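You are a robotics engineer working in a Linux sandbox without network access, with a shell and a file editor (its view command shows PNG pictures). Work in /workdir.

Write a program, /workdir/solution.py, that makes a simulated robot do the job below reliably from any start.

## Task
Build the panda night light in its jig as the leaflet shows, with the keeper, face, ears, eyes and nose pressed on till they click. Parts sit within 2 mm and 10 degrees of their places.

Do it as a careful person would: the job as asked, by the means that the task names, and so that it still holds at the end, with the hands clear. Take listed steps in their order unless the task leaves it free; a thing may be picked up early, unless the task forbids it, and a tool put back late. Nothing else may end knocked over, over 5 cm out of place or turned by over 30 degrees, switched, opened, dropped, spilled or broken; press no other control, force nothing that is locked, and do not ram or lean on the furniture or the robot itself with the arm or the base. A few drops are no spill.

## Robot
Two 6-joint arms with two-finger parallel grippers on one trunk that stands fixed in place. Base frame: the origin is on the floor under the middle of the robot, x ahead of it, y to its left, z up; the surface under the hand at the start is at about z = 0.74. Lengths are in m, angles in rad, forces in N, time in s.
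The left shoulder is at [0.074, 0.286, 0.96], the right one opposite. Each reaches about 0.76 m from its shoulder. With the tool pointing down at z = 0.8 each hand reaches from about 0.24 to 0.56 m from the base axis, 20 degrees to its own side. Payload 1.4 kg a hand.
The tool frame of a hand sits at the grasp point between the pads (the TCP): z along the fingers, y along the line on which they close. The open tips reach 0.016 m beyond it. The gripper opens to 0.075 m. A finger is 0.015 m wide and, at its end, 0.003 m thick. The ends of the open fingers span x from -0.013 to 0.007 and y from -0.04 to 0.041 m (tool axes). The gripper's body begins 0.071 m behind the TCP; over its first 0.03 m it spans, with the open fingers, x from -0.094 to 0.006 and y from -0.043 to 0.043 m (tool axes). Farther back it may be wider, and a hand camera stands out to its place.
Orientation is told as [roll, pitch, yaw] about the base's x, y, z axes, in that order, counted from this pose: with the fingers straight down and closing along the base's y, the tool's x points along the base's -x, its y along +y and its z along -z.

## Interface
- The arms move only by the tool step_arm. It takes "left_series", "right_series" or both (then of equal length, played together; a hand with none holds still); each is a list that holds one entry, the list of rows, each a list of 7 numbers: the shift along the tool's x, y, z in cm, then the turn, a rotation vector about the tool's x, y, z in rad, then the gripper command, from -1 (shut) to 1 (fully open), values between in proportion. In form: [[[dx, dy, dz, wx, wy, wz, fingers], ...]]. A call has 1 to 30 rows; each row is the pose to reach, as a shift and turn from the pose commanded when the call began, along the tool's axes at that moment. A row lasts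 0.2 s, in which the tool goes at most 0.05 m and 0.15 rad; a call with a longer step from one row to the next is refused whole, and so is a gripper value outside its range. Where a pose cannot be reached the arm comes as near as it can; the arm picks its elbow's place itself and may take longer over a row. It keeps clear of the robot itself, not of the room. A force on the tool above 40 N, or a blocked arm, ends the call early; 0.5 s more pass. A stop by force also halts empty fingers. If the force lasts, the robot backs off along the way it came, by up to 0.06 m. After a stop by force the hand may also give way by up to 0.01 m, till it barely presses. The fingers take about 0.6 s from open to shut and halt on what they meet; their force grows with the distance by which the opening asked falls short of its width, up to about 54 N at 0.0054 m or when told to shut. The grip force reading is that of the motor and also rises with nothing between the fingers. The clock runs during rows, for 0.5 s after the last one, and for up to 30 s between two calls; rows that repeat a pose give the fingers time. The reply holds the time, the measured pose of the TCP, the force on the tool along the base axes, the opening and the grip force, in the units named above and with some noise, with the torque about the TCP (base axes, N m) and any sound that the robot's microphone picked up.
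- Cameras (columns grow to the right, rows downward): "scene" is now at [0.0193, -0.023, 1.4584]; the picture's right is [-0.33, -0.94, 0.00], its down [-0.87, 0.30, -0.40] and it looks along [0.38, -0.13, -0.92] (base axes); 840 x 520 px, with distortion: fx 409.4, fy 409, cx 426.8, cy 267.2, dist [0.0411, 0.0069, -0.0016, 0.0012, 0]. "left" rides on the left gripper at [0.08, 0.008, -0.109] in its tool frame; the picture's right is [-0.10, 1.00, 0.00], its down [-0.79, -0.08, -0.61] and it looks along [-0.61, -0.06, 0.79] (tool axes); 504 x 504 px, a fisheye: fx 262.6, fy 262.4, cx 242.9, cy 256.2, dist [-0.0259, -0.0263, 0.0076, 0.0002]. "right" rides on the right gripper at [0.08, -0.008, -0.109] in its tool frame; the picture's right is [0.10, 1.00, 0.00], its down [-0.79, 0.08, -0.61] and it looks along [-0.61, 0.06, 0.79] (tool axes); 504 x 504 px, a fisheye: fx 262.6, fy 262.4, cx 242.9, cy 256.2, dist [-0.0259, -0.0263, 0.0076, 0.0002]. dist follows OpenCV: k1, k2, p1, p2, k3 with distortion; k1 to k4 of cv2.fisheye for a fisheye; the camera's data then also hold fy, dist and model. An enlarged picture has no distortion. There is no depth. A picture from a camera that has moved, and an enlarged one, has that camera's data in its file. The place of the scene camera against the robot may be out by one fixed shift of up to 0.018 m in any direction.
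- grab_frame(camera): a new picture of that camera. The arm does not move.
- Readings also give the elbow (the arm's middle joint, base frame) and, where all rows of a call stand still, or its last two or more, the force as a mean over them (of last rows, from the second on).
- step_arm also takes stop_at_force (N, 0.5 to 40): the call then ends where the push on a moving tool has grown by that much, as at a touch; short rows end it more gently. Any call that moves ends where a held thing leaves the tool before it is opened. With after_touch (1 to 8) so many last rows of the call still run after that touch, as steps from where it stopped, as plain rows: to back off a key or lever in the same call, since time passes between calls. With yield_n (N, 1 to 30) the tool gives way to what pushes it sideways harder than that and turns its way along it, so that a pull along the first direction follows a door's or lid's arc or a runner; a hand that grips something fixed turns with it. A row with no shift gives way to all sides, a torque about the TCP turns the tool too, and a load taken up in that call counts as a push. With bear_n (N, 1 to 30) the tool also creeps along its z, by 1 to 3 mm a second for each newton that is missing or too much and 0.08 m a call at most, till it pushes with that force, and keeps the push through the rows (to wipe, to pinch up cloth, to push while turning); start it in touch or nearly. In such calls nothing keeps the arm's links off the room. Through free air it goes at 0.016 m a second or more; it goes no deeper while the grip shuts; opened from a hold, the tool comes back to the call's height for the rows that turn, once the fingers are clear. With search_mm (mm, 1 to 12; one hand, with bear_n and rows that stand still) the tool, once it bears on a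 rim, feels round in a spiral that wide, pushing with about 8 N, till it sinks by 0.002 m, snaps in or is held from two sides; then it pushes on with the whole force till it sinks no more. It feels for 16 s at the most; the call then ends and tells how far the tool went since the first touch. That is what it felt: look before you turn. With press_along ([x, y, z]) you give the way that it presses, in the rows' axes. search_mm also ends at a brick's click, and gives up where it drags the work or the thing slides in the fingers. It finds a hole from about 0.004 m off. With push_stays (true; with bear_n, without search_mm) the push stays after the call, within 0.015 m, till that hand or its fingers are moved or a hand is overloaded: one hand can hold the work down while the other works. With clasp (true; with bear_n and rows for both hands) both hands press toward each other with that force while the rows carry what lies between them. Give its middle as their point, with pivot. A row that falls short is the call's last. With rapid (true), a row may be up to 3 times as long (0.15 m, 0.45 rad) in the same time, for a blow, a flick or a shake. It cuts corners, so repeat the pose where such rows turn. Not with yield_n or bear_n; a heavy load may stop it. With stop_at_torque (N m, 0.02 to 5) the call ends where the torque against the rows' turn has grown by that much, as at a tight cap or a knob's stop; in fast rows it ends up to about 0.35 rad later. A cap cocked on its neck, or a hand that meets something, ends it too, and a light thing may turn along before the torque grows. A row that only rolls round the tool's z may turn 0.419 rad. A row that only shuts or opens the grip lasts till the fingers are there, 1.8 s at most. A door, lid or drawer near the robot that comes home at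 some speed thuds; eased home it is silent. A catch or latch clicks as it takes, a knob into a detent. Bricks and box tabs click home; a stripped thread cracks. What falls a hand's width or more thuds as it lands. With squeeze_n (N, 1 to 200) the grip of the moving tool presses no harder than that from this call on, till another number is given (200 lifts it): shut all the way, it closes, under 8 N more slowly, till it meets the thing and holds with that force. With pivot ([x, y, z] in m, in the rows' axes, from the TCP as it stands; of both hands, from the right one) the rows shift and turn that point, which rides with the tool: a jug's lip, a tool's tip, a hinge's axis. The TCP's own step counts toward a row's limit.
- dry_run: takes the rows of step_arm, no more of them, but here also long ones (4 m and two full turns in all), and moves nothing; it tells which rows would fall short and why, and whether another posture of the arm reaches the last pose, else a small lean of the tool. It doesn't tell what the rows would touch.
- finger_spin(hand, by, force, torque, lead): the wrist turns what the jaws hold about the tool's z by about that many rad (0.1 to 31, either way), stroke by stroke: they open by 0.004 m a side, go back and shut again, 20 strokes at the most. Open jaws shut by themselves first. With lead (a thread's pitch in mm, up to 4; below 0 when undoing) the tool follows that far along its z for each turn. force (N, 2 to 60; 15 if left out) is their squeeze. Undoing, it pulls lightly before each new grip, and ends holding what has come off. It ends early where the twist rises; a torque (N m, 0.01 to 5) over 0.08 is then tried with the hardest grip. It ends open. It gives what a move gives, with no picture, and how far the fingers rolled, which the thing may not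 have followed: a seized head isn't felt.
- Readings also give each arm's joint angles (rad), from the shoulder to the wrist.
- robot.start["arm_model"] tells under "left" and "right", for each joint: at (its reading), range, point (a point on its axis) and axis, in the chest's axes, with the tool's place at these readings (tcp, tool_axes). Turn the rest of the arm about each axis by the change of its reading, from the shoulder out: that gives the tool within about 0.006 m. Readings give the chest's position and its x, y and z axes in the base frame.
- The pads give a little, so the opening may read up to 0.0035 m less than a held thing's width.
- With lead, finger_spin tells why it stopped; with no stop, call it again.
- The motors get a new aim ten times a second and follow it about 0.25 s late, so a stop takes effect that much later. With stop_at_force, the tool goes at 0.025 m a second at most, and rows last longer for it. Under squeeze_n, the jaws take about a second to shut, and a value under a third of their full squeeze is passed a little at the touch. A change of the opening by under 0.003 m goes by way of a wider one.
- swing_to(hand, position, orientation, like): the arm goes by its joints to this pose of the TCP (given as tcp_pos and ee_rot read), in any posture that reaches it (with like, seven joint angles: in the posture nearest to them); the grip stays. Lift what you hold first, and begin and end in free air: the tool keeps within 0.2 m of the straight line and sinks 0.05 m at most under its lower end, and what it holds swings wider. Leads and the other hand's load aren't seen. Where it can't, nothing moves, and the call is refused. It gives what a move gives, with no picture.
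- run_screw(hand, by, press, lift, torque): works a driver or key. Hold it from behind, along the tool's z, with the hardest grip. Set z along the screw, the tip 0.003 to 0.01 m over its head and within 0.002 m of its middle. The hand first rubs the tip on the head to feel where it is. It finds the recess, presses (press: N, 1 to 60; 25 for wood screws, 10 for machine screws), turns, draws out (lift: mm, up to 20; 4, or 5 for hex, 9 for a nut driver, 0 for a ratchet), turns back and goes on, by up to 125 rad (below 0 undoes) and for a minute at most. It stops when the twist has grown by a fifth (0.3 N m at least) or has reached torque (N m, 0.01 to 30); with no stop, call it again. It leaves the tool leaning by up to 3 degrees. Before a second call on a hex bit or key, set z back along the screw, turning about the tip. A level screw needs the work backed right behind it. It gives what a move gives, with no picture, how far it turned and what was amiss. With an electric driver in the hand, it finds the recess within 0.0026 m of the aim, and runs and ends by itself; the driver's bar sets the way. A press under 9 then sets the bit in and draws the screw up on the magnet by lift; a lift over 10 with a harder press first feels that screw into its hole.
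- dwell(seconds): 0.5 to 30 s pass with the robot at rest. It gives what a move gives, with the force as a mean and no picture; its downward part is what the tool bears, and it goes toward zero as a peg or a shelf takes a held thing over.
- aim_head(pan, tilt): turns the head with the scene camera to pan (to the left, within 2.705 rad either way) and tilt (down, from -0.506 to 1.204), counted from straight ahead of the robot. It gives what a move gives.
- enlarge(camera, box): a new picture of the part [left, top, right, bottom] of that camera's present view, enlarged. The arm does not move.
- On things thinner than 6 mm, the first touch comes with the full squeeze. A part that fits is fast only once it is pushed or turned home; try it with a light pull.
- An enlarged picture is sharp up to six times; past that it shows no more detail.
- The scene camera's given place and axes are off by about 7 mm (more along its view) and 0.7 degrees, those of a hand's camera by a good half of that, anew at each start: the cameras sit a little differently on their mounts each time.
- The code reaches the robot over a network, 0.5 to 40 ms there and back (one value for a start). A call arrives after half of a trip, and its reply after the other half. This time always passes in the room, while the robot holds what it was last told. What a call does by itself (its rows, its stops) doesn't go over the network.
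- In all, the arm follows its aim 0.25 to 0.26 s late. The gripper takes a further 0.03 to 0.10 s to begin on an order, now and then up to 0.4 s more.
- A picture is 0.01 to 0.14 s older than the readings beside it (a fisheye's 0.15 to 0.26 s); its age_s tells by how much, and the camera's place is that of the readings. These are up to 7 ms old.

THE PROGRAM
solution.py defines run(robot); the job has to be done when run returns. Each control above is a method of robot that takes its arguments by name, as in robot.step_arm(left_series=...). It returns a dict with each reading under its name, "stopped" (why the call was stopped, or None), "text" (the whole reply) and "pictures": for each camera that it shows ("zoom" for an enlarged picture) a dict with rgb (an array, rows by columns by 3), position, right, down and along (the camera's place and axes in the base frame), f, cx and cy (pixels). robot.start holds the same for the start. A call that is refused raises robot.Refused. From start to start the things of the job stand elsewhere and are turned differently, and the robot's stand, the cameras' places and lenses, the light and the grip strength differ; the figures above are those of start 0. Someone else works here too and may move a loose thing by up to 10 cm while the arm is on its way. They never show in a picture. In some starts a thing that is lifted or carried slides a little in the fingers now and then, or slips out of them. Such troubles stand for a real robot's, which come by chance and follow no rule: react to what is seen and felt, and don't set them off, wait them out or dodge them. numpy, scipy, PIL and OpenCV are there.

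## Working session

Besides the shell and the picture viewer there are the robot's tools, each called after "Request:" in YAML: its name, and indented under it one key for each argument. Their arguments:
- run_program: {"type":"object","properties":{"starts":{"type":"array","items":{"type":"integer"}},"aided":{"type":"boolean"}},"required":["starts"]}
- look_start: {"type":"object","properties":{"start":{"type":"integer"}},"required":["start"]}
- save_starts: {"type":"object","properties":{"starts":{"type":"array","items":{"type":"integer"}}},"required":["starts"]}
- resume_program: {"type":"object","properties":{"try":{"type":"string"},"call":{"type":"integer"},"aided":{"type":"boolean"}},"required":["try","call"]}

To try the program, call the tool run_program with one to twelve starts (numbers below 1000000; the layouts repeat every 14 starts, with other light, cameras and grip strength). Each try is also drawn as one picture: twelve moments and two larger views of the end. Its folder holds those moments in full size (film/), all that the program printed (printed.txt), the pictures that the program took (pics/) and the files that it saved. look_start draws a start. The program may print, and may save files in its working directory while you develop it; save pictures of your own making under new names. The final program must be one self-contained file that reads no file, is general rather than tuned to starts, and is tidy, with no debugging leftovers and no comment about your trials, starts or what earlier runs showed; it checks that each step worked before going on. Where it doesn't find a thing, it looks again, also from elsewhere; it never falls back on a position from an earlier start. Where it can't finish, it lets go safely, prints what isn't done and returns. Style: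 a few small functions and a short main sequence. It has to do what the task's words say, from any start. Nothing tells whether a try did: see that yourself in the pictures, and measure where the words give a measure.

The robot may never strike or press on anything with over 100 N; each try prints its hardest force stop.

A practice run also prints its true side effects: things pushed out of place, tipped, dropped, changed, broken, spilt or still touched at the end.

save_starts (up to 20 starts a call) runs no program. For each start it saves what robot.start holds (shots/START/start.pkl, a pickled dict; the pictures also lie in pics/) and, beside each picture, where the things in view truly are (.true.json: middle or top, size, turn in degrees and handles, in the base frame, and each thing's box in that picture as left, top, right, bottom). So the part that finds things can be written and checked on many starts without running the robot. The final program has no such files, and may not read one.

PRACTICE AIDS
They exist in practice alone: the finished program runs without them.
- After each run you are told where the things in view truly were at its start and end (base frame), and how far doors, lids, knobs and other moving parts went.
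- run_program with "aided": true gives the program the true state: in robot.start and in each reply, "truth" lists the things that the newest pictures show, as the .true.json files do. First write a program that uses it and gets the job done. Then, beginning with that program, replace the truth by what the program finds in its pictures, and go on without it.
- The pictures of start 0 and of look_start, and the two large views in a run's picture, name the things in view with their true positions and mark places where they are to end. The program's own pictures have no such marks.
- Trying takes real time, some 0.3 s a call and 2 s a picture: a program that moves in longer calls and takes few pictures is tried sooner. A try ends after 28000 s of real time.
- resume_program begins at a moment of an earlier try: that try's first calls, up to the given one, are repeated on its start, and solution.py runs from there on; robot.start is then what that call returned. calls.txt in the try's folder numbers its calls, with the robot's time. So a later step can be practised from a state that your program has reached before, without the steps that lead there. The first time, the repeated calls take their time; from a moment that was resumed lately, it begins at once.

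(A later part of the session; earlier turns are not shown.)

```bash
cd /workdir && ls && wc -l src/*.py
```

```text
build.sh
dev.py
dv.py
exp.py
kin.py
m.png
mont.py
old
pics
plot.py
runs
shell_par.pkl
shots
solution.py
src
start0
t2.py
t5.py
t6.py
t7.py
t8.py
tab.py
tail.py
vis.py
   77 src/a_geo.py
  160 src/b_shape.py
  149 src/c_view.py
  177 src/d_arm.py
  150 src/e_bench.py
  120 src/f_plan.py
  285 src/g_job.py
    9 src/x_data.py
   63 src/x_exp.py
   10 src/x_run.py
    4 src/y_main.py
   21 src/z_dev.py
 1225 total
```

```bash
cd /workdir && cat src/a_geo.py src/b_shape.py
```

```text
"""Builds the panda night light: finds each part by camera, picks it up, turns it upright and seats it."""
import cv2
import numpy as np
from numpy.linalg import inv, norm
from scipy.ndimage import gaussian_filter1d
from scipy.spatial import ConvexHull
from scipy.spatial.transform import Rotation

MM = 0.001
DEG = np.pi / 180
X, Y, Z = np.eye(3)
DOWN = np.diag([-1.0, 1.0, -1.0])


class Trouble(Exception):
    """A step did not work out; it may be tried again."""


# ---------------------------------------------------------------- poses

def unit(v):
    return v / norm(v, axis=-1, keepdims=True)


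def rot(v):
    return Rotation.from_rotvec(v).as_matrix()


def rotvec(R):
    return Rotation.from_matrix(R).as_rotvec()


def pose(p=(0, 0, 0), R=np.eye(3)):
    """4 x 4 poses from places and rotations, one or many."""
    p, R = np.asarray(p, float), np.asarray(R, float)
    T = np.zeros(np.broadcast_shapes(p.shape[:-1], R.shape[:-2]) + (4, 4))
    T[..., :3, :3], T[..., :3, 3], T[..., 3, 3] = R, p, 1
    return T


def spot(x, y, z):
    return pose(np.array([x, y, z]) * MM)


def turn(axis, angles):
    return pose(R=rot(np.multiply.outer(angles, axis)))


def carry(T, p):
    """Points moved by a pose."""
    shift = T[..., :3, 3]
    return p @ np.swapaxes(T[..., :3, :3], -1, -2) + (shift[..., None, :] if np.ndim(p) > 1 else shift)


def diff(A, B):
    """The shift and the turn that lead from pose B to pose A."""
    return np.r_[A[:3, 3] - B[:3, 3], rotvec(A[:3, :3] @ B[:3, :3].T)]


def nudge(T, d):
    return pose(T[:3, 3] + d[:3], rot(d[3:]) @ T[:3, :3])


def angle(a, b, axis):
    """The turn about the axis that leads from a to b."""
    along = (a * axis).sum(-1) * (b * axis).sum(-1)
    return np.arctan2((np.cross(a, b) * axis).sum(-1), (a * b).sum(-1) - along)


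def grid(*ranges):
    return np.stack(np.meshgrid(*ranges, indexing="ij"), -1).reshape(-1, len(ranges))


def span(half, step):
    return np.arange(-int(half / step), int(half / step) + 1) * step


# ---------------------------------------------------------------- shapes (sizes in mm)

def oval(a, b, z, x=0, y=0, power=2.0, n=48):
    t = (np.arange(n) + 0.5) * 2 * np.pi / n
    r = (abs(np.cos(t)) ** power + abs(np.sin(t)) ** power) ** (-1 / power)
    return np.c_[x + a * r * np.cos(t), y + b * r * np.sin(t), np.full(n, z)] * MM


def disc(r, z, x=0, y=0):
    return oval(r, r, z, x, y)


def rect(a, b, z, x=0, y=0):
    return (np.array([[a, b, 0], [-a, b, 0], [-a, -b, 0], [a, -b, 0]]) + [x, y, z]) * MM


def block(a, b, low, high, x=0, y=0):
    return np.r_[rect(a, b, low, x, y), rect(a, b, high, x, y)]


def lathe(*profile, x=0, y=0):
    return np.vstack([disc(r, z, x, y) for r, z in profile])


def egg(a, b, *profile):
    return np.vstack([oval(a - inset, b - inset, z, power=2.36, n=72) for inset, z in profile])


class Shape:
    """Convex solids and flat marks on them, with points sampled along all their edges."""

    def __init__(self, solids, marks=(), step=0.5 * MM, creases=True):
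        self.corners, self.planes, edges = np.vstack(solids), [], []
        for points in solids:
            hull = ConvexHull(points)
            n = hull.equations[:, :3]
            self.planes.append(np.unique(hull.equations.round(7), axis=0))
            edges += [[points[ends[k - 1]], points[ends[k - 2]], n[f], n[g]]
                      for f, ends in enumerate(hull.simplices) for k, g in enumerate(hull.neighbors[f])
                      if g > f and n[f] @ n[g] < 0.99999]
        for mark in marks:
            n = unit(np.cross(mark[1] - mark[0], mark[2] - mark[1]))
            edges += [[p, q, n, n] for p, q in zip(mark, np.roll(mark, 1, 0))]
        p, q, n1, n2 = np.array(edges).transpose(1, 0, 2)
        count = np.ceil(norm(q - p, axis=1) / step).astype(int)
        i = np.repeat(np.arange(len(p)), count)
        self.piece, self.n1, self.n2 = (q - p)[i] / count[i, None], n1[i], n2[i]
        self.points = p[i] + self.piece * np.concatenate([np.arange(k) + 0.5 for k in count])[:, None]
        bend = (self.n1 * self.n2).sum(1)
        self.marked = bend > 0.999999
        self.sharp = self.marked | (bend < 0.3) & creases
        self.middle = (self.corners.min(0) + self.corners.max(0)) / 2
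        self.radius = norm(self.corners - self.middle, axis=1).max()

    def hides(self, eye, points):
        """Which of the points lie behind the solids, seen from the eye."""
        hidden = np.zeros(len(points), bool)
        points = points + unit(eye - points) * 0.6 * MM
        for h in self.planes:
            a, b = points @ h[:, :3].T + h[:, 3], h[:, :3] @ eye + h[:, 3]
            t = a / (a - b + 1e-15)
            hidden |= np.where(a > 0, np.where(b > 0, 9, t), 0).max(1) < np.where((b > 0) & (a <= 0), t, 1).min(1)
        return hidden

    def outline(self, eye):
        """The edge points that show from the eye."""
        front1, front2 = (((eye - self.points) * n).sum(1) > 0 for n in (self.n1, self.n2))
        i = np.flatnonzero((front1 != front2) | self.sharp & front1)
        return i[self.marked[i] | ~self.hides(eye, self.points[i])]


def button(r, h, inset, bevel, rings=()):
    body, peg = lathe((r, 0), (r, h - bevel), (r - inset, h)), lathe((2.6, 0), (2.6, -5.2), (1.8, -6))
    return Shape([body, peg], [disc(ring, h) for ring in rings])


def fingers(gap, sections):
    """Both fingers, from sections (z, front x, back x, thickness); each stretch is one solid."""
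    rings = [[[front, 0, z], [front, thick, z], [back, 0, z]] for z, front, back, thick in sections]
    solids = [np.vstack(rings[:5])] + [np.vstack(pair) for pair in zip(rings[4:], rings[5:])]
    return Shape([(s * MM + Y * gap / 2) * [1, side, 1] for s in solids for side in (1, -1)], creases=False)


FINGER = [(16, 4, -5, 2.3), (15, 5.4, -6.5, 2.4), (13, 5.7, -8.3, 2.8), (0, 6.5, -19, 4.7), (-12, 6.5, -27, 6.4),
          (-62, 7, -90, 25)]
BOTH = (1, -1)
SHELL_SOLIDS = [egg(30.1, 38.1, (2, 0), (0, 2), (0, 14.5))] + [
    np.r_[lathe((8, 7.6), (8, 14.4), x=33.3, y=34.5 * s), lathe((6, 7.6), (6, 14.4), x=19, y=23 * s)] for s in BOTH]
SHELL_MARKS = ([egg(27.15, 35.3, (0, 14.5))] + [disc(3.06, 14.4, 33.3, 34.5 * s) for s in BOTH]
               + [rect(3.38, 0.95, 2.8, y=6.35 * s) for s in BOTH])
SHELL = Shape(SHELL_SOLIDS, SHELL_MARKS)
JIG = Shape(SHELL_SOLIDS + [block(42, 52, -19.8, 0)] + [block(6, 17, 0, 6.2, x=36.4 * s) for s in BOTH]
            + [block(15, 6, 0, 6.2, y=44.35 * s) for s in BOTH], SHELL_MARKS, step=MM)
LEAFLET = Shape([carry(turn(Y, 30 * DEG), block(1, 210, 0, 308, x=1))], step=4 * MM, creases=False)
BLADE = Shape([np.r_[block(5, 3.05, 0, 8), rect(4.4, 2.45, 8.6)], block(3.15, 0.75, -18, 0)])
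KEEPER = Shape([block(8.4, 13, 0, 11.8)], [rect(5.4, 9.95, 0)[::-1]])
CIRCUIT = Shape([egg(21.9, 30, (0, 0), (0, 1.56)), lathe((6.56, 1.56), (6.56, 10.2), (5.4, 11.4))],
                [disc(2.5, 1.56, y=22 * s) for s in BOTH])
FACE = Shape([egg(30, 38, (0, 0), (0, 11.15), (1.3, 14.24), (3.33, 15.93))],
             [disc(2.8, 15.93, 5.05, 14.9 * s) for s in BOTH] + [disc(2.8, 15.93, -10.9)]
             + [disc(3.6, 16, -9.9, 23 * s) for s in BOTH], step=MM)
EAR = button(11, 11, 1.9, 2.3)
EYE = button(8, 7.9, 1.63, 2.1, rings=(3.48, 1.58))
NOSE = button(6, 7.9, 1.83, 1.8)


class Kind:
    """A kind of part: its looks, the ways it can lie and be held, and how it goes in (mm, degrees, N)."""

    def __init__(self, name, shape, paint, area, sides, band, spins, rests, entry, push):
        self.name, self.shape, self.paint, self.area = name, shape, paint, area
        self.entry, self.push, self.foot = entry * MM, push, band[0] * MM
        self.round = spins > 2
        self.spins = turn(Z, np.arange(spins) * 2 * np.pi / spins)
        self.rests = pose(R=rot(np.array(rests) * DEG))
        grasps, widths, holds = [], [], []
        pitch, x, z = grid(span(179, 7.5) * DEG, np.array([-4, -1, 2]) * MM, np.array([8, 10.5, 13, 15]) * MM).T
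        for azimuth, width, half in sides:
            middle = spot(0, 0, np.mean(band)) @ turn(Z, azimuth * DEG)
            G = middle @ turn(Y, pitch) @ pose(R=DOWN) @ pose(-np.c_[x, 0 * x, z])
            patch = grid(np.linspace(-half, half, 5), [0], np.linspace(-0.5, 0.5, 12) * np.ptp(band))
            px, _, pz = np.moveaxis(carry(inv(G) @ middle, patch * MM), -1, 0) / MM
            hold = ((pz < 15.5) & (px < 5) & (px > np.interp(pz, (0, 13, 16), (-19, -8, -5)))).mean(1)
            grasps, widths, holds = [*grasps, *G], [*widths, *[width * MM] * len(G)], [*holds, *hold / hold.max()]
        firm = np.array(holds) > 0.45
        self.grasps, self.widths, self.holds = (np.array(a)[firm] for a in (grasps, widths, holds))

    def lies(self):
        """Orientations to try on a picture: each rest, level or leaning, turned all round."""
        if self.round:
            tilts = turn(Y, np.array([25, 45, 65, 90, 125]) * DEG)
            return [np.eye(4), turn(Y, np.pi), *(turn(Z, a * DEG) @ R for R in tilts for a in range(0, 360, 30))]
        leans = [np.eye(4), *(turn(axis, 23 * DEG) for axis in (X, -X, Y, -Y))]
        return [turn(Z, a * DEG) @ lean @ R for R in self.rests for lean in leans for a in range(0, 360, 20)]


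def button_kind(name, shape, paint, area, r, side, push):
    lean = np.degrees(np.arctan2(6, r - 1.8))
    rests = [(0, 0, 0), (0, lean, 0), (0, 90, 0)]
    return Kind(name, shape, paint, area, [(0, 2 * r, 0)], (0, side), 24, rests, entry=6, push=push)


BLADES = Kind("blade", BLADE, "gold", 120, [(0, 6.1, 5), (90, 10, 3)], (0, 8), 2,
              [(0, 0, 0), (97, 0, 0), (0, 90, 0)], entry=18, push=3)
KEEPERS = Kind("keeper", KEEPER, "orange", 520, [(0, 26, 8), (90, 16.8, 12)], (0, 11.8), 2,
               [(0, 0, 0), (0, 90, 0), (90, 0, 0), (180, 0, 0)], entry=8.6, push=20)
CIRCUITS = Kind("circuit board", CIRCUIT, "green", 2000, [(a, 13.1, 0) for a in range(0, 180, 15)], (1.56, 10.2), 2,
                [(0, 0, 0)], entry=5, push=3)
FACES = Kind("face", FACE, "white", 4000, [(90, 60, 3), (270, 60, 3)], (0, 11.2), 1, [(0, 0, 0)], entry=5, push=20)
EARS = button_kind("ear", EAR, "black", 480, 11, 8.7, push=20)
EYES = button_kind("eye", EYE, "black", 260, 8, 5.8, push=20)
NOSES = button_kind("nose", NOSE, "pink", 160, 6, 6.1, push=20)

# The leaflet's steps, with each part's place in the jig's frame: x toward the ears, origin under the shell.
STEPS = [(BLADES, spot(0, 6.35, 2.8)), (BLADES, spot(0, -6.35, 2.8)), (KEEPERS, spot(0, 0, 2.8)),
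         (CIRCUITS, spot(0, 0, 15.5)), (FACES, spot(0, 0, 14.5)),
         (EARS, spot(33.3, 34.5, 14.4)), (EARS, spot(33.3, -34.5, 14.4)),
         (EYES, spot(5.05, 14.9, 30.4)), (EYES, spot(5.05, -14.9, 30.4)), (NOSES, spot(-10.9, 0, 30.4))]
```

```bash
cd /workdir && cat src/c_view.py src/d_arm.py
```

```text
# ---------------------------------------------------------------- pictures

def camera_pose(picture):
    axes = np.c_[picture["right"], picture["down"], picture["along"]]
    return pose(picture["position"], Rotation.from_matrix(axes).as_matrix())


def project(picture, points):
    """Pixels of points given in the camera's frame."""
    xy, k = points[..., :2] / np.maximum(points[..., 2:], 1e-6), picture.get("dist")
    if picture.get("model") == "fisheye":
        r = norm(points[..., :2], axis=-1, keepdims=True) + 1e-12
        t = np.arctan2(r, points[..., 2:])
        xy = points[..., :2] / r * t * np.polyval([*k[::-1], 1], t * t)
    elif k is not None:
        xy = xy * np.polyval([k[1], k[0], 1], (xy ** 2).sum(-1, keepdims=True))
    return xy * [picture["f"], picture.get("fy", picture["f"])] + [picture["cx"], picture["cy"]]


PAINTS = {"white": (0.04, 0.04), "mat": (-0.22, 0.08), "wood": (0.31, 0.44), "orange": (0.6, 0.8),
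          "pink": (0.42, -0.02), "green": (-0.7, 0.5), "gold": (0.25, 0.9)}


def painted(rgb, paint):
    """Which colours are nearest to a paint, going by the log ratios of red to green and green to blue."""
    hue = -np.diff(np.log(rgb + 10), axis=-1)
    nearest = np.argmin([norm(hue - p, axis=-1) for p in PAINTS.values()], 0)
    dark = rgb.max(-1) < 68
    if paint in ("black", "white"):
        return (nearest == 0) & (dark == (paint == "black"))
    return nearest == list(PAINTS).index(paint)


def sample(image, pixels):
    maps = np.float32(pixels).reshape(len(pixels), -1, 2)
    parts = [cv2.remap(image, maps[i:i + 30000], None, cv2.INTER_LINEAR, borderMode=cv2.BORDER_REPLICATE)
             for i in range(0, len(maps), 30000)]
    return np.concatenate(parts).reshape(pixels.shape[:-1] + image.shape[2:])


class View:
    """A picture with its camera's pose; fits shapes to the edges in it."""

    def __init__(self, picture, camera, covers=()):
        self.picture, self.camera, self.covers = picture, camera, list(covers)
        self.image, self.fields = picture["rgb"].astype(np.float32), {}

    def pixels(self, points):
        return project(self.picture, carry(inv(self.camera), points))

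    def scale(self, T):
        return self.picture["f"] / norm(T[:3, 3] - self.camera[:3, 3])

    def shows(self, points, covers=()):
        u = self.pixels(points)
        seen = ((u > 3) & (u < np.array(self.image.shape[1::-1]) - 4)).all(1)
        for shape, T in [*self.covers, *covers]:
            seen[seen] = ~shape.hides(carry(inv(T), self.camera[:3, 3]), carry(inv(T), points[seen]))
        return seen

    def edges(self, shape, T, covers=()):
        """Points, pixels, normals and lengths of the pieces of edge that should show."""
        i = shape.outline(carry(inv(T), self.camera[:3, 3]))
        i = i[self.shows(carry(T, shape.points[i]), covers)]
        points = carry(T, shape.points[i])
        u = self.pixels(points)
        along = self.pixels(points + shape.piece[i] @ T[:3, :3].T) - u
        length = norm(along, axis=1) + 1e-9
        return points, u, along[:, ::-1] * [1, -1] / length[:, None], length

    def field(self, blur):
        """The direction of the edges at each pixel, as a doubled angle."""
        blur = max(1, round(blur / 2))
        if blur not in self.fields:
            smooth = cv2.GaussianBlur(np.log(self.image + 20), (0, 0), blur)
            g = cv2.Sobel(smooth, -1, 1, 0) + 1j * cv2.Sobel(smooth, -1, 0, 1)
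            z = (g * g).sum(2) / ((abs(g) ** 2).sum(2) + (0.25 / blur) ** 2)
            self.fields[blur] = cv2.GaussianBlur(np.float32(np.dstack([z.real, z.imag])), (0, 0), blur)
        return self.fields[blur]

    def sweep(self, shape, T, shifts, blur, covers=()):
        """How well the shape fits at best when moved by one of the shifts, and its pose then."""
        points, _, n, length = self.edges(shape, T, covers)
        if len(points) < 10:
            return 0, T
        i = np.searchsorted(np.cumsum(length), np.linspace(0, length.sum(), 122)[1:-1])
        found = sample(self.field(blur * self.scale(T)), self.pixels(points[i] + shifts[:, None]))
        scores = (found * np.c_[n[i, 0] ** 2 - n[i, 1] ** 2, 2 * n[i, 0] * n[i, 1]]).sum(2).mean(1)
        return scores.max(), pose(shifts[scores.argmax()]) @ T

    def around(self, T, across, deep, step):
        """Shifts across the line of sight to a pose, and along it."""
        ray = unit(T[:3, 3] - self.camera[:3, 3])
        right = unit(np.cross(self.camera[:3, 1], ray))
        steps = grid(span(across, step), span(across, step), span(deep, 4 * step))
        return steps @ np.array([right, np.cross(ray, right), ray])

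    def seek(self, u, n, reach):
        """The offset along n of the best edge near each pixel, and its weight."""
        k = span(reach * 1.5 + 4, 1)
        lines = u[:, None] + k[:, None] * n[:, None]
        profile = sum(sample(self.image, lines + j * n[:, None, ::-1] * [1, -1]) for j in (-1.5, 0, 1.5)) / 3
        slope = norm(gaussian_filter1d(profile, 1, axis=1, order=1), axis=2)
        contrast = (slope / (gaussian_filter1d(profile.mean(2), 2, axis=1) + 20))[:, 1:-1]
        a, b, c = slope[:, :-2], slope[:, 1:-1], slope[:, 2:]
        merit = ((b > a) & (b >= c)) * np.sqrt(contrast) * np.exp(-0.5 * (k[1:-1] / reach) ** 2)
        best = np.arange(len(u)), merit.argmax(1)
        offset = k[1:-1][best[1]] + np.clip(0.5 * (a - c)[best] / ((a - 2 * b + c)[best] - 1e-9), -1, 1)
        return offset, (merit[best] > 0) * contrast[best] ** 2 / (contrast[best] ** 2 + 0.04 ** 2)

    def fit(self, shape, T, spread, prior=None, covers=(), reaches=(2, 1.4, 1, 0.7, 0.5, 0.35, 0.25, 0.25)):
        """The share of the edges found, and the pose that lays the shape on them."""
        prior, trust = T if prior is None else prior, np.diag(1 / np.square(spread))
        for reach in reaches:
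            points, u, n, length = self.edges(shape, T, covers)
            if len(points) < 10:
                return 0, T
            slack = max(reach * MM * self.scale(T), 1.5) / 3
            offset, weight = self.seek(u, n, 3 * slack)
            moves = [*np.eye(3)] + [np.cross(axis, points - T[:3, 3]) for axis in np.eye(3)]
            J = np.array([((self.pixels(points + m * 1e-5) - u) * n).sum(1) * 1e5 for m in moves]).T
            step = np.zeros(6)
            for _ in range(4):
                w = weight * np.minimum(length, 6) / 12 / (slack + (offset - J @ step) ** 2 / slack) ** 2
                step = np.linalg.solve(J.T * w @ J + trust, J.T * w @ offset + trust @ diff(prior, T))
            T = nudge(T, step)
        return np.average(weight * (abs(offset - J @ step) < 1.2), weights=length), T

    def tint(self, kind, T, covers=()):
        """The share of a part's showing surface that has its paint."""
        middle = carry(T, kind.shape.middle)
        points = middle + (self.edges(kind.shape, T, covers)[0] - middle) * 0.8
        return painted(sample(self.image, self.pixels(points)), kind.paint).mean() if len(points) else 0


def spread(shift, lift, tilt, spin):
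    """How far a pose may be off: in mm sideways and in height, in degrees of tilt and about the vertical."""
    return np.array([shift * MM, shift * MM, lift * MM, tilt * DEG, tilt * DEG, spin * DEG])


def enlarge(robot, name, lens, point, radius):
    """An enlarged picture of the room round a point, which is given in the camera's frame."""
    size = np.array(lens["rgb"].shape[1::-1])
    half = np.clip(radius / norm(point) * lens["f"] / size[1], 1 / 12, 0.49) * size
    middle = np.clip(project(lens, point), half, size - half)
    box = [int(v) for v in (*(middle - half), *(middle + half))]
    return robot.enlarge(camera=name, box=box)["pictures"]["zoom"]


# ---------------------------------------------------------------- arms

STIFFNESS = np.array([80, 80, 90, 20, 10, 10])              # N m / rad
DRAG = np.array([0.006, 0.026, 0.012, 0.007, 0.010, 0.011])  # rad by which a sliding joint trails its aim
SLIDE = np.array([0.014, 0.03, 0.025, 0.03, 0.03, 0.025])    # rad that a joint needs to slide evenly


class Chain:
    """An arm's kinematics as the robot reads them."""

    def __init__(self, start, side):
        model, real = start["arm_model"][side], [0, 1, 3, 4, 5, 6]
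        chest = pose(start["chest position"], Rotation.from_matrix(np.transpose(start["chest axes"])).as_matrix())
        self.at, self.range, point, axis = (np.array(model[key])[real] for key in ("at", "range", "point", "axis"))
        self.point, self.axis = carry(chest, point), unit(axis) @ chest[:3, :3].T
        self.tool = chest @ pose(model["tcp"], Rotation.from_matrix(np.transpose(model["tool_axes"])).as_matrix())

    def forward(self, q):
        """The tool's pose and its Jacobian."""
        T, points, axes = np.eye(4), [], []
        for point, axis, R in zip(self.point, self.axis, rot(self.axis * (q - self.at)[:, None])):
            points.append(carry(T, point))
            axes.append(T[:3, :3] @ axis)
            T = T @ pose(point - R @ point, R)
        T = T @ self.tool
        return T, np.c_[np.cross(axes, T[:3, 3] - points), axes].T

    def inverse(self, T):
        """Joint angles for tool poses, and how far they stay from the arm's limits."""
        p, a, n = self.point, self.axis, self.axis[1]
        wrist = p[5] + a[5] * ((p[4] - p[5]) @ a[5])
        moved = np.reshape(T, (-1, 4, 4)) @ inv(self.tool)
        reach = carry(moved, wrist) - p[0]
        swing = angle(np.cross(n, Z), reach, a[0])
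        back = rot(-swing[:, None] * a[0])
        reach, R = np.einsum("nij,nj->ni", back, reach) + p[0], back @ moved[:, :3, :3]
        pointing = R @ a[5]
        hinge = unit(np.cross(n, pointing)) * np.sign(np.cross(n, a[5]) @ a[4])
        pitch = angle(a[4], hinge, n)
        pitched = rot(pitch[:, None] * n)
        yaw, roll = angle(pitched @ a[5], pointing, hinge), angle(hinge, R @ a[4], pointing)
        upper, fore, aim = (v @ (np.cross(n, Z) - 1j * Z)
                            for v in (p[2] - p[1], p[3] - p[2], reach + pitched @ (p[3] - wrist) - p[1]))
        bend = np.arccos(np.clip((abs(aim) ** 2 - abs(upper) ** 2 - abs(fore) ** 2) / abs(2 * upper * fore), -1, 1))
        elbow = np.maximum(bend, 0.3) - np.angle(fore / upper)
        shoulder = np.angle(aim / (upper + fore * np.exp(1j * elbow)))
        middle, half = self.range.mean(1), np.ptp(self.range, axis=1) / 2
        q = (self.at + np.c_[swing, shoulder, elbow, pitch - shoulder - elbow, yaw, roll] - middle + np.pi) \
            % (2 * np.pi) - np.pi
        room = np.minimum((half - abs(q)).min(1), (bend - 0.3) / 2)
        return (np.clip(q, -half, half) + middle).reshape(np.shape(T)[:-2] + (6,)), room.reshape(np.shape(T)[:-2])


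class Arm:
    """One arm with its camera; it learns how far its hand truly is from where it is read."""

    def __init__(self, robot, side):
        self.robot, self.side, self.chain = robot, side, Chain(robot.start, side)
        self.lens = robot.start["pictures"][side]
        self.clicks = 0
        self.note(robot.start)
        self.mount = self.told_mount = inv(self.chain.forward(self.q)[0]) @ camera_pose(self.lens)
        self.error = np.zeros(15)
        self.doubt = np.diag(np.square([0.015] * 3 + [0.04] * 3 + [12 * MM] * 3 + [MM] * 3 + [0.007] * 3))
        self.drag, self.stroke = np.array([DRAG, DRAG]), None
        self.aim, self.opening = self.q, 0.075

    def note(self, reply):
        R = Rotation.from_euler("xyz", reply[self.side + "_ee_rot"]).as_matrix() @ DOWN
        self.q = self.chain.inverse(pose(reply[self.side + "_tcp_pos"], R))[0]
        self.reply, self.gap = reply, reply[self.side + "_finger_gap"]
        self.clicks += "click" in reply["text"]
        TRACE(self)

    def tool(self, q=None, error=None):
        """The hand's true pose at joint readings."""
        q, e = self.q if q is None else q, self.error if error is None else error
        return pose(e[6:9]) @ self.chain.forward(q + e[:6])[0] @ pose(e[9:12], rot(e[12:]))

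    def joints(self, T):
        e = self.error
        q, room = self.chain.inverse(pose(-e[6:9]) @ T @ inv(pose(e[9:12], rot(e[12:]))))
        return q - e[:6], room

    def learn(self, seen, true):
        """Kalman step: a thing that stands at the pose `true` was just seen at the pose `seen`."""
        held = inv(self.tool()) @ seen
        H = np.array([diff(self.tool(error=self.error + e) @ held, seen) for e in np.eye(15) * 1e-5]).T * 1e5
        gain = self.doubt @ H.T @ inv(H @ self.doubt @ H.T + np.diag(spread(0.7, 0.7, 0.2, 0.2) ** 2))
        self.error, self.doubt = self.error + gain @ diff(true, seen), self.doubt - gain @ H @ self.doubt

    def look(self, point, radius):
        picture = enlarge(self.robot, self.side, self.lens, carry(inv(self.tool() @ self.mount), point), radius)
        self.q = self.chain.inverse(camera_pose(picture) @ inv(self.told_mount))[0]
        return View(picture, self.tool() @ self.mount, [(fingers(self.gap, FINGER), self.tool())])

    def swing(self, q):
        """Goes to joint angles in one move; afterwards the arm's aim is known for sure."""
        T = self.chain.forward(q)[0]
        turned = Rotation.from_matrix(T[:3, :3] @ DOWN).as_euler("xyz")
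        self.note(self.robot.swing_to(hand=self.side, position=T[:3, 3].tolist(), orientation=turned.tolist()))
        self.aim = q

    def play(self, aims, **options):
        """Sends joint angles, one set for each row."""
        grip = float(np.clip(self.opening / 0.0375 - 1, -1, 1))
        for i in range(0, len(aims), 30):
            back = inv(self.chain.forward(self.aim)[0])
            steps = [back @ self.chain.forward(q)[0] for q in aims[i:i + 30]]
            rows = [[*(T[:3, 3] * 100).tolist(), *rotvec(T[:3, :3]).tolist(), grip] for T in steps]
            self.note(self.robot.step_arm(**{self.side + "_series": [rows]}, **options))
            self.aim = aims[i:i + 30][-1]
            if self.reply["stopped"]:
                why = self.reply["stopped"]
                self.swing(self.q)
                raise Trouble(f"the {self.side} arm stopped: {why}")

    def ramp(self, start, end, pace=0.035):
        """Rows from one set of joint angles to another, the tool going `pace` in each at most."""
        speed = np.max([abs(self.chain.forward(q)[1] @ (end - start)) for q in (start, (start + end) / 2, end)], 0)
        rows = int(max(norm(speed[:3]) / pace, norm(speed[3:]) / 0.12)) + 1
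        return list(np.linspace(start, end, rows + 1)[1:])

    def go(self, q, hold=1):
        self.play(self.ramp(self.aim, q) + [q] * hold)

    def grip(self, opening, **options):
        self.opening = opening
        self.play([self.aim] * 3, **options)

    def prepare(self, T, length):
        """Lays out a straight way down to a pose on which every joint slides, so that friction repeats."""
        J = self.chain.forward(self.joints(T)[0])[1]
        straight, tilt = np.linalg.solve(J, np.array([[*way_in(T) * length, 0, 0, 0], [0, 0, 0, *J[3:, 1]]]).T).T
        stroke = max((straight + tilt * a for a in span(0.07, 0.01)),
                     key=lambda s: min(1.2, *abs(s / SLIDE)[1:4]) - 4 * norm(J[3:] @ s))
        early = np.where(stroke < 0, -1, 1) * np.maximum(SLIDE - abs(stroke), 0)
        left = np.linspace(1, 0, int(length / 0.0035) + 2)[:, None]
        self.stroke = -stroke * left - early * np.maximum(2 * left - 1, 0)

    def lead(self, down=True):
        """How far each joint's aim must run ahead of it on the stroke."""
        forward = (self.stroke[0] < 0) == down
        return np.where(forward, self.drag[0], -self.drag[1])

    def descend(self, T, free=True):
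        """Comes down the stroke to a pose, and returns what is left to it; in free air, learns from that."""
        q = self.joints(T)[0]
        self.go(q + self.stroke[0] + self.lead(down=False))
        self.play([*(q + self.stroke[1:] + self.lead()), q + self.lead()])
        if free:
            for way, sign in enumerate((1, -1)):
                self.drag[way] += sign * (sign * self.stroke[0] < 0) * np.clip(q - self.q, -0.015, 0.015)
            self.drag = np.clip(self.drag, -DRAG / 2, 2.5 * DRAG)
        return diff(T, self.tool())

    def rise(self):
        self.play(list(self.q + self.stroke[-2::-1] + self.lead(down=False)))

    def hover(self, T, within):
        """Comes down to a pose in free air till it is met."""
        for _ in range(4):
            left = self.descend(T)
            say('  hover', mm(left))
            if norm(left[:3]) < within:
                break
            self.rise()
        else:
            self.descend(T)

    def press(self, force, down=-Z):
        """Bears on what the hand touches; the joints' springs give the force."""
        q, J = self.q, self.chain.forward(self.q)[1]
        bend = J[:3].T @ down * force / STIFFNESS
        self.play(self.ramp(self.aim, q + bend + np.sign(bend) * np.minimum(DRAG, abs(bend)), 0.008) + [q + bend + np.sign(bend) * np.minimum(DRAG, abs(bend))])
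```

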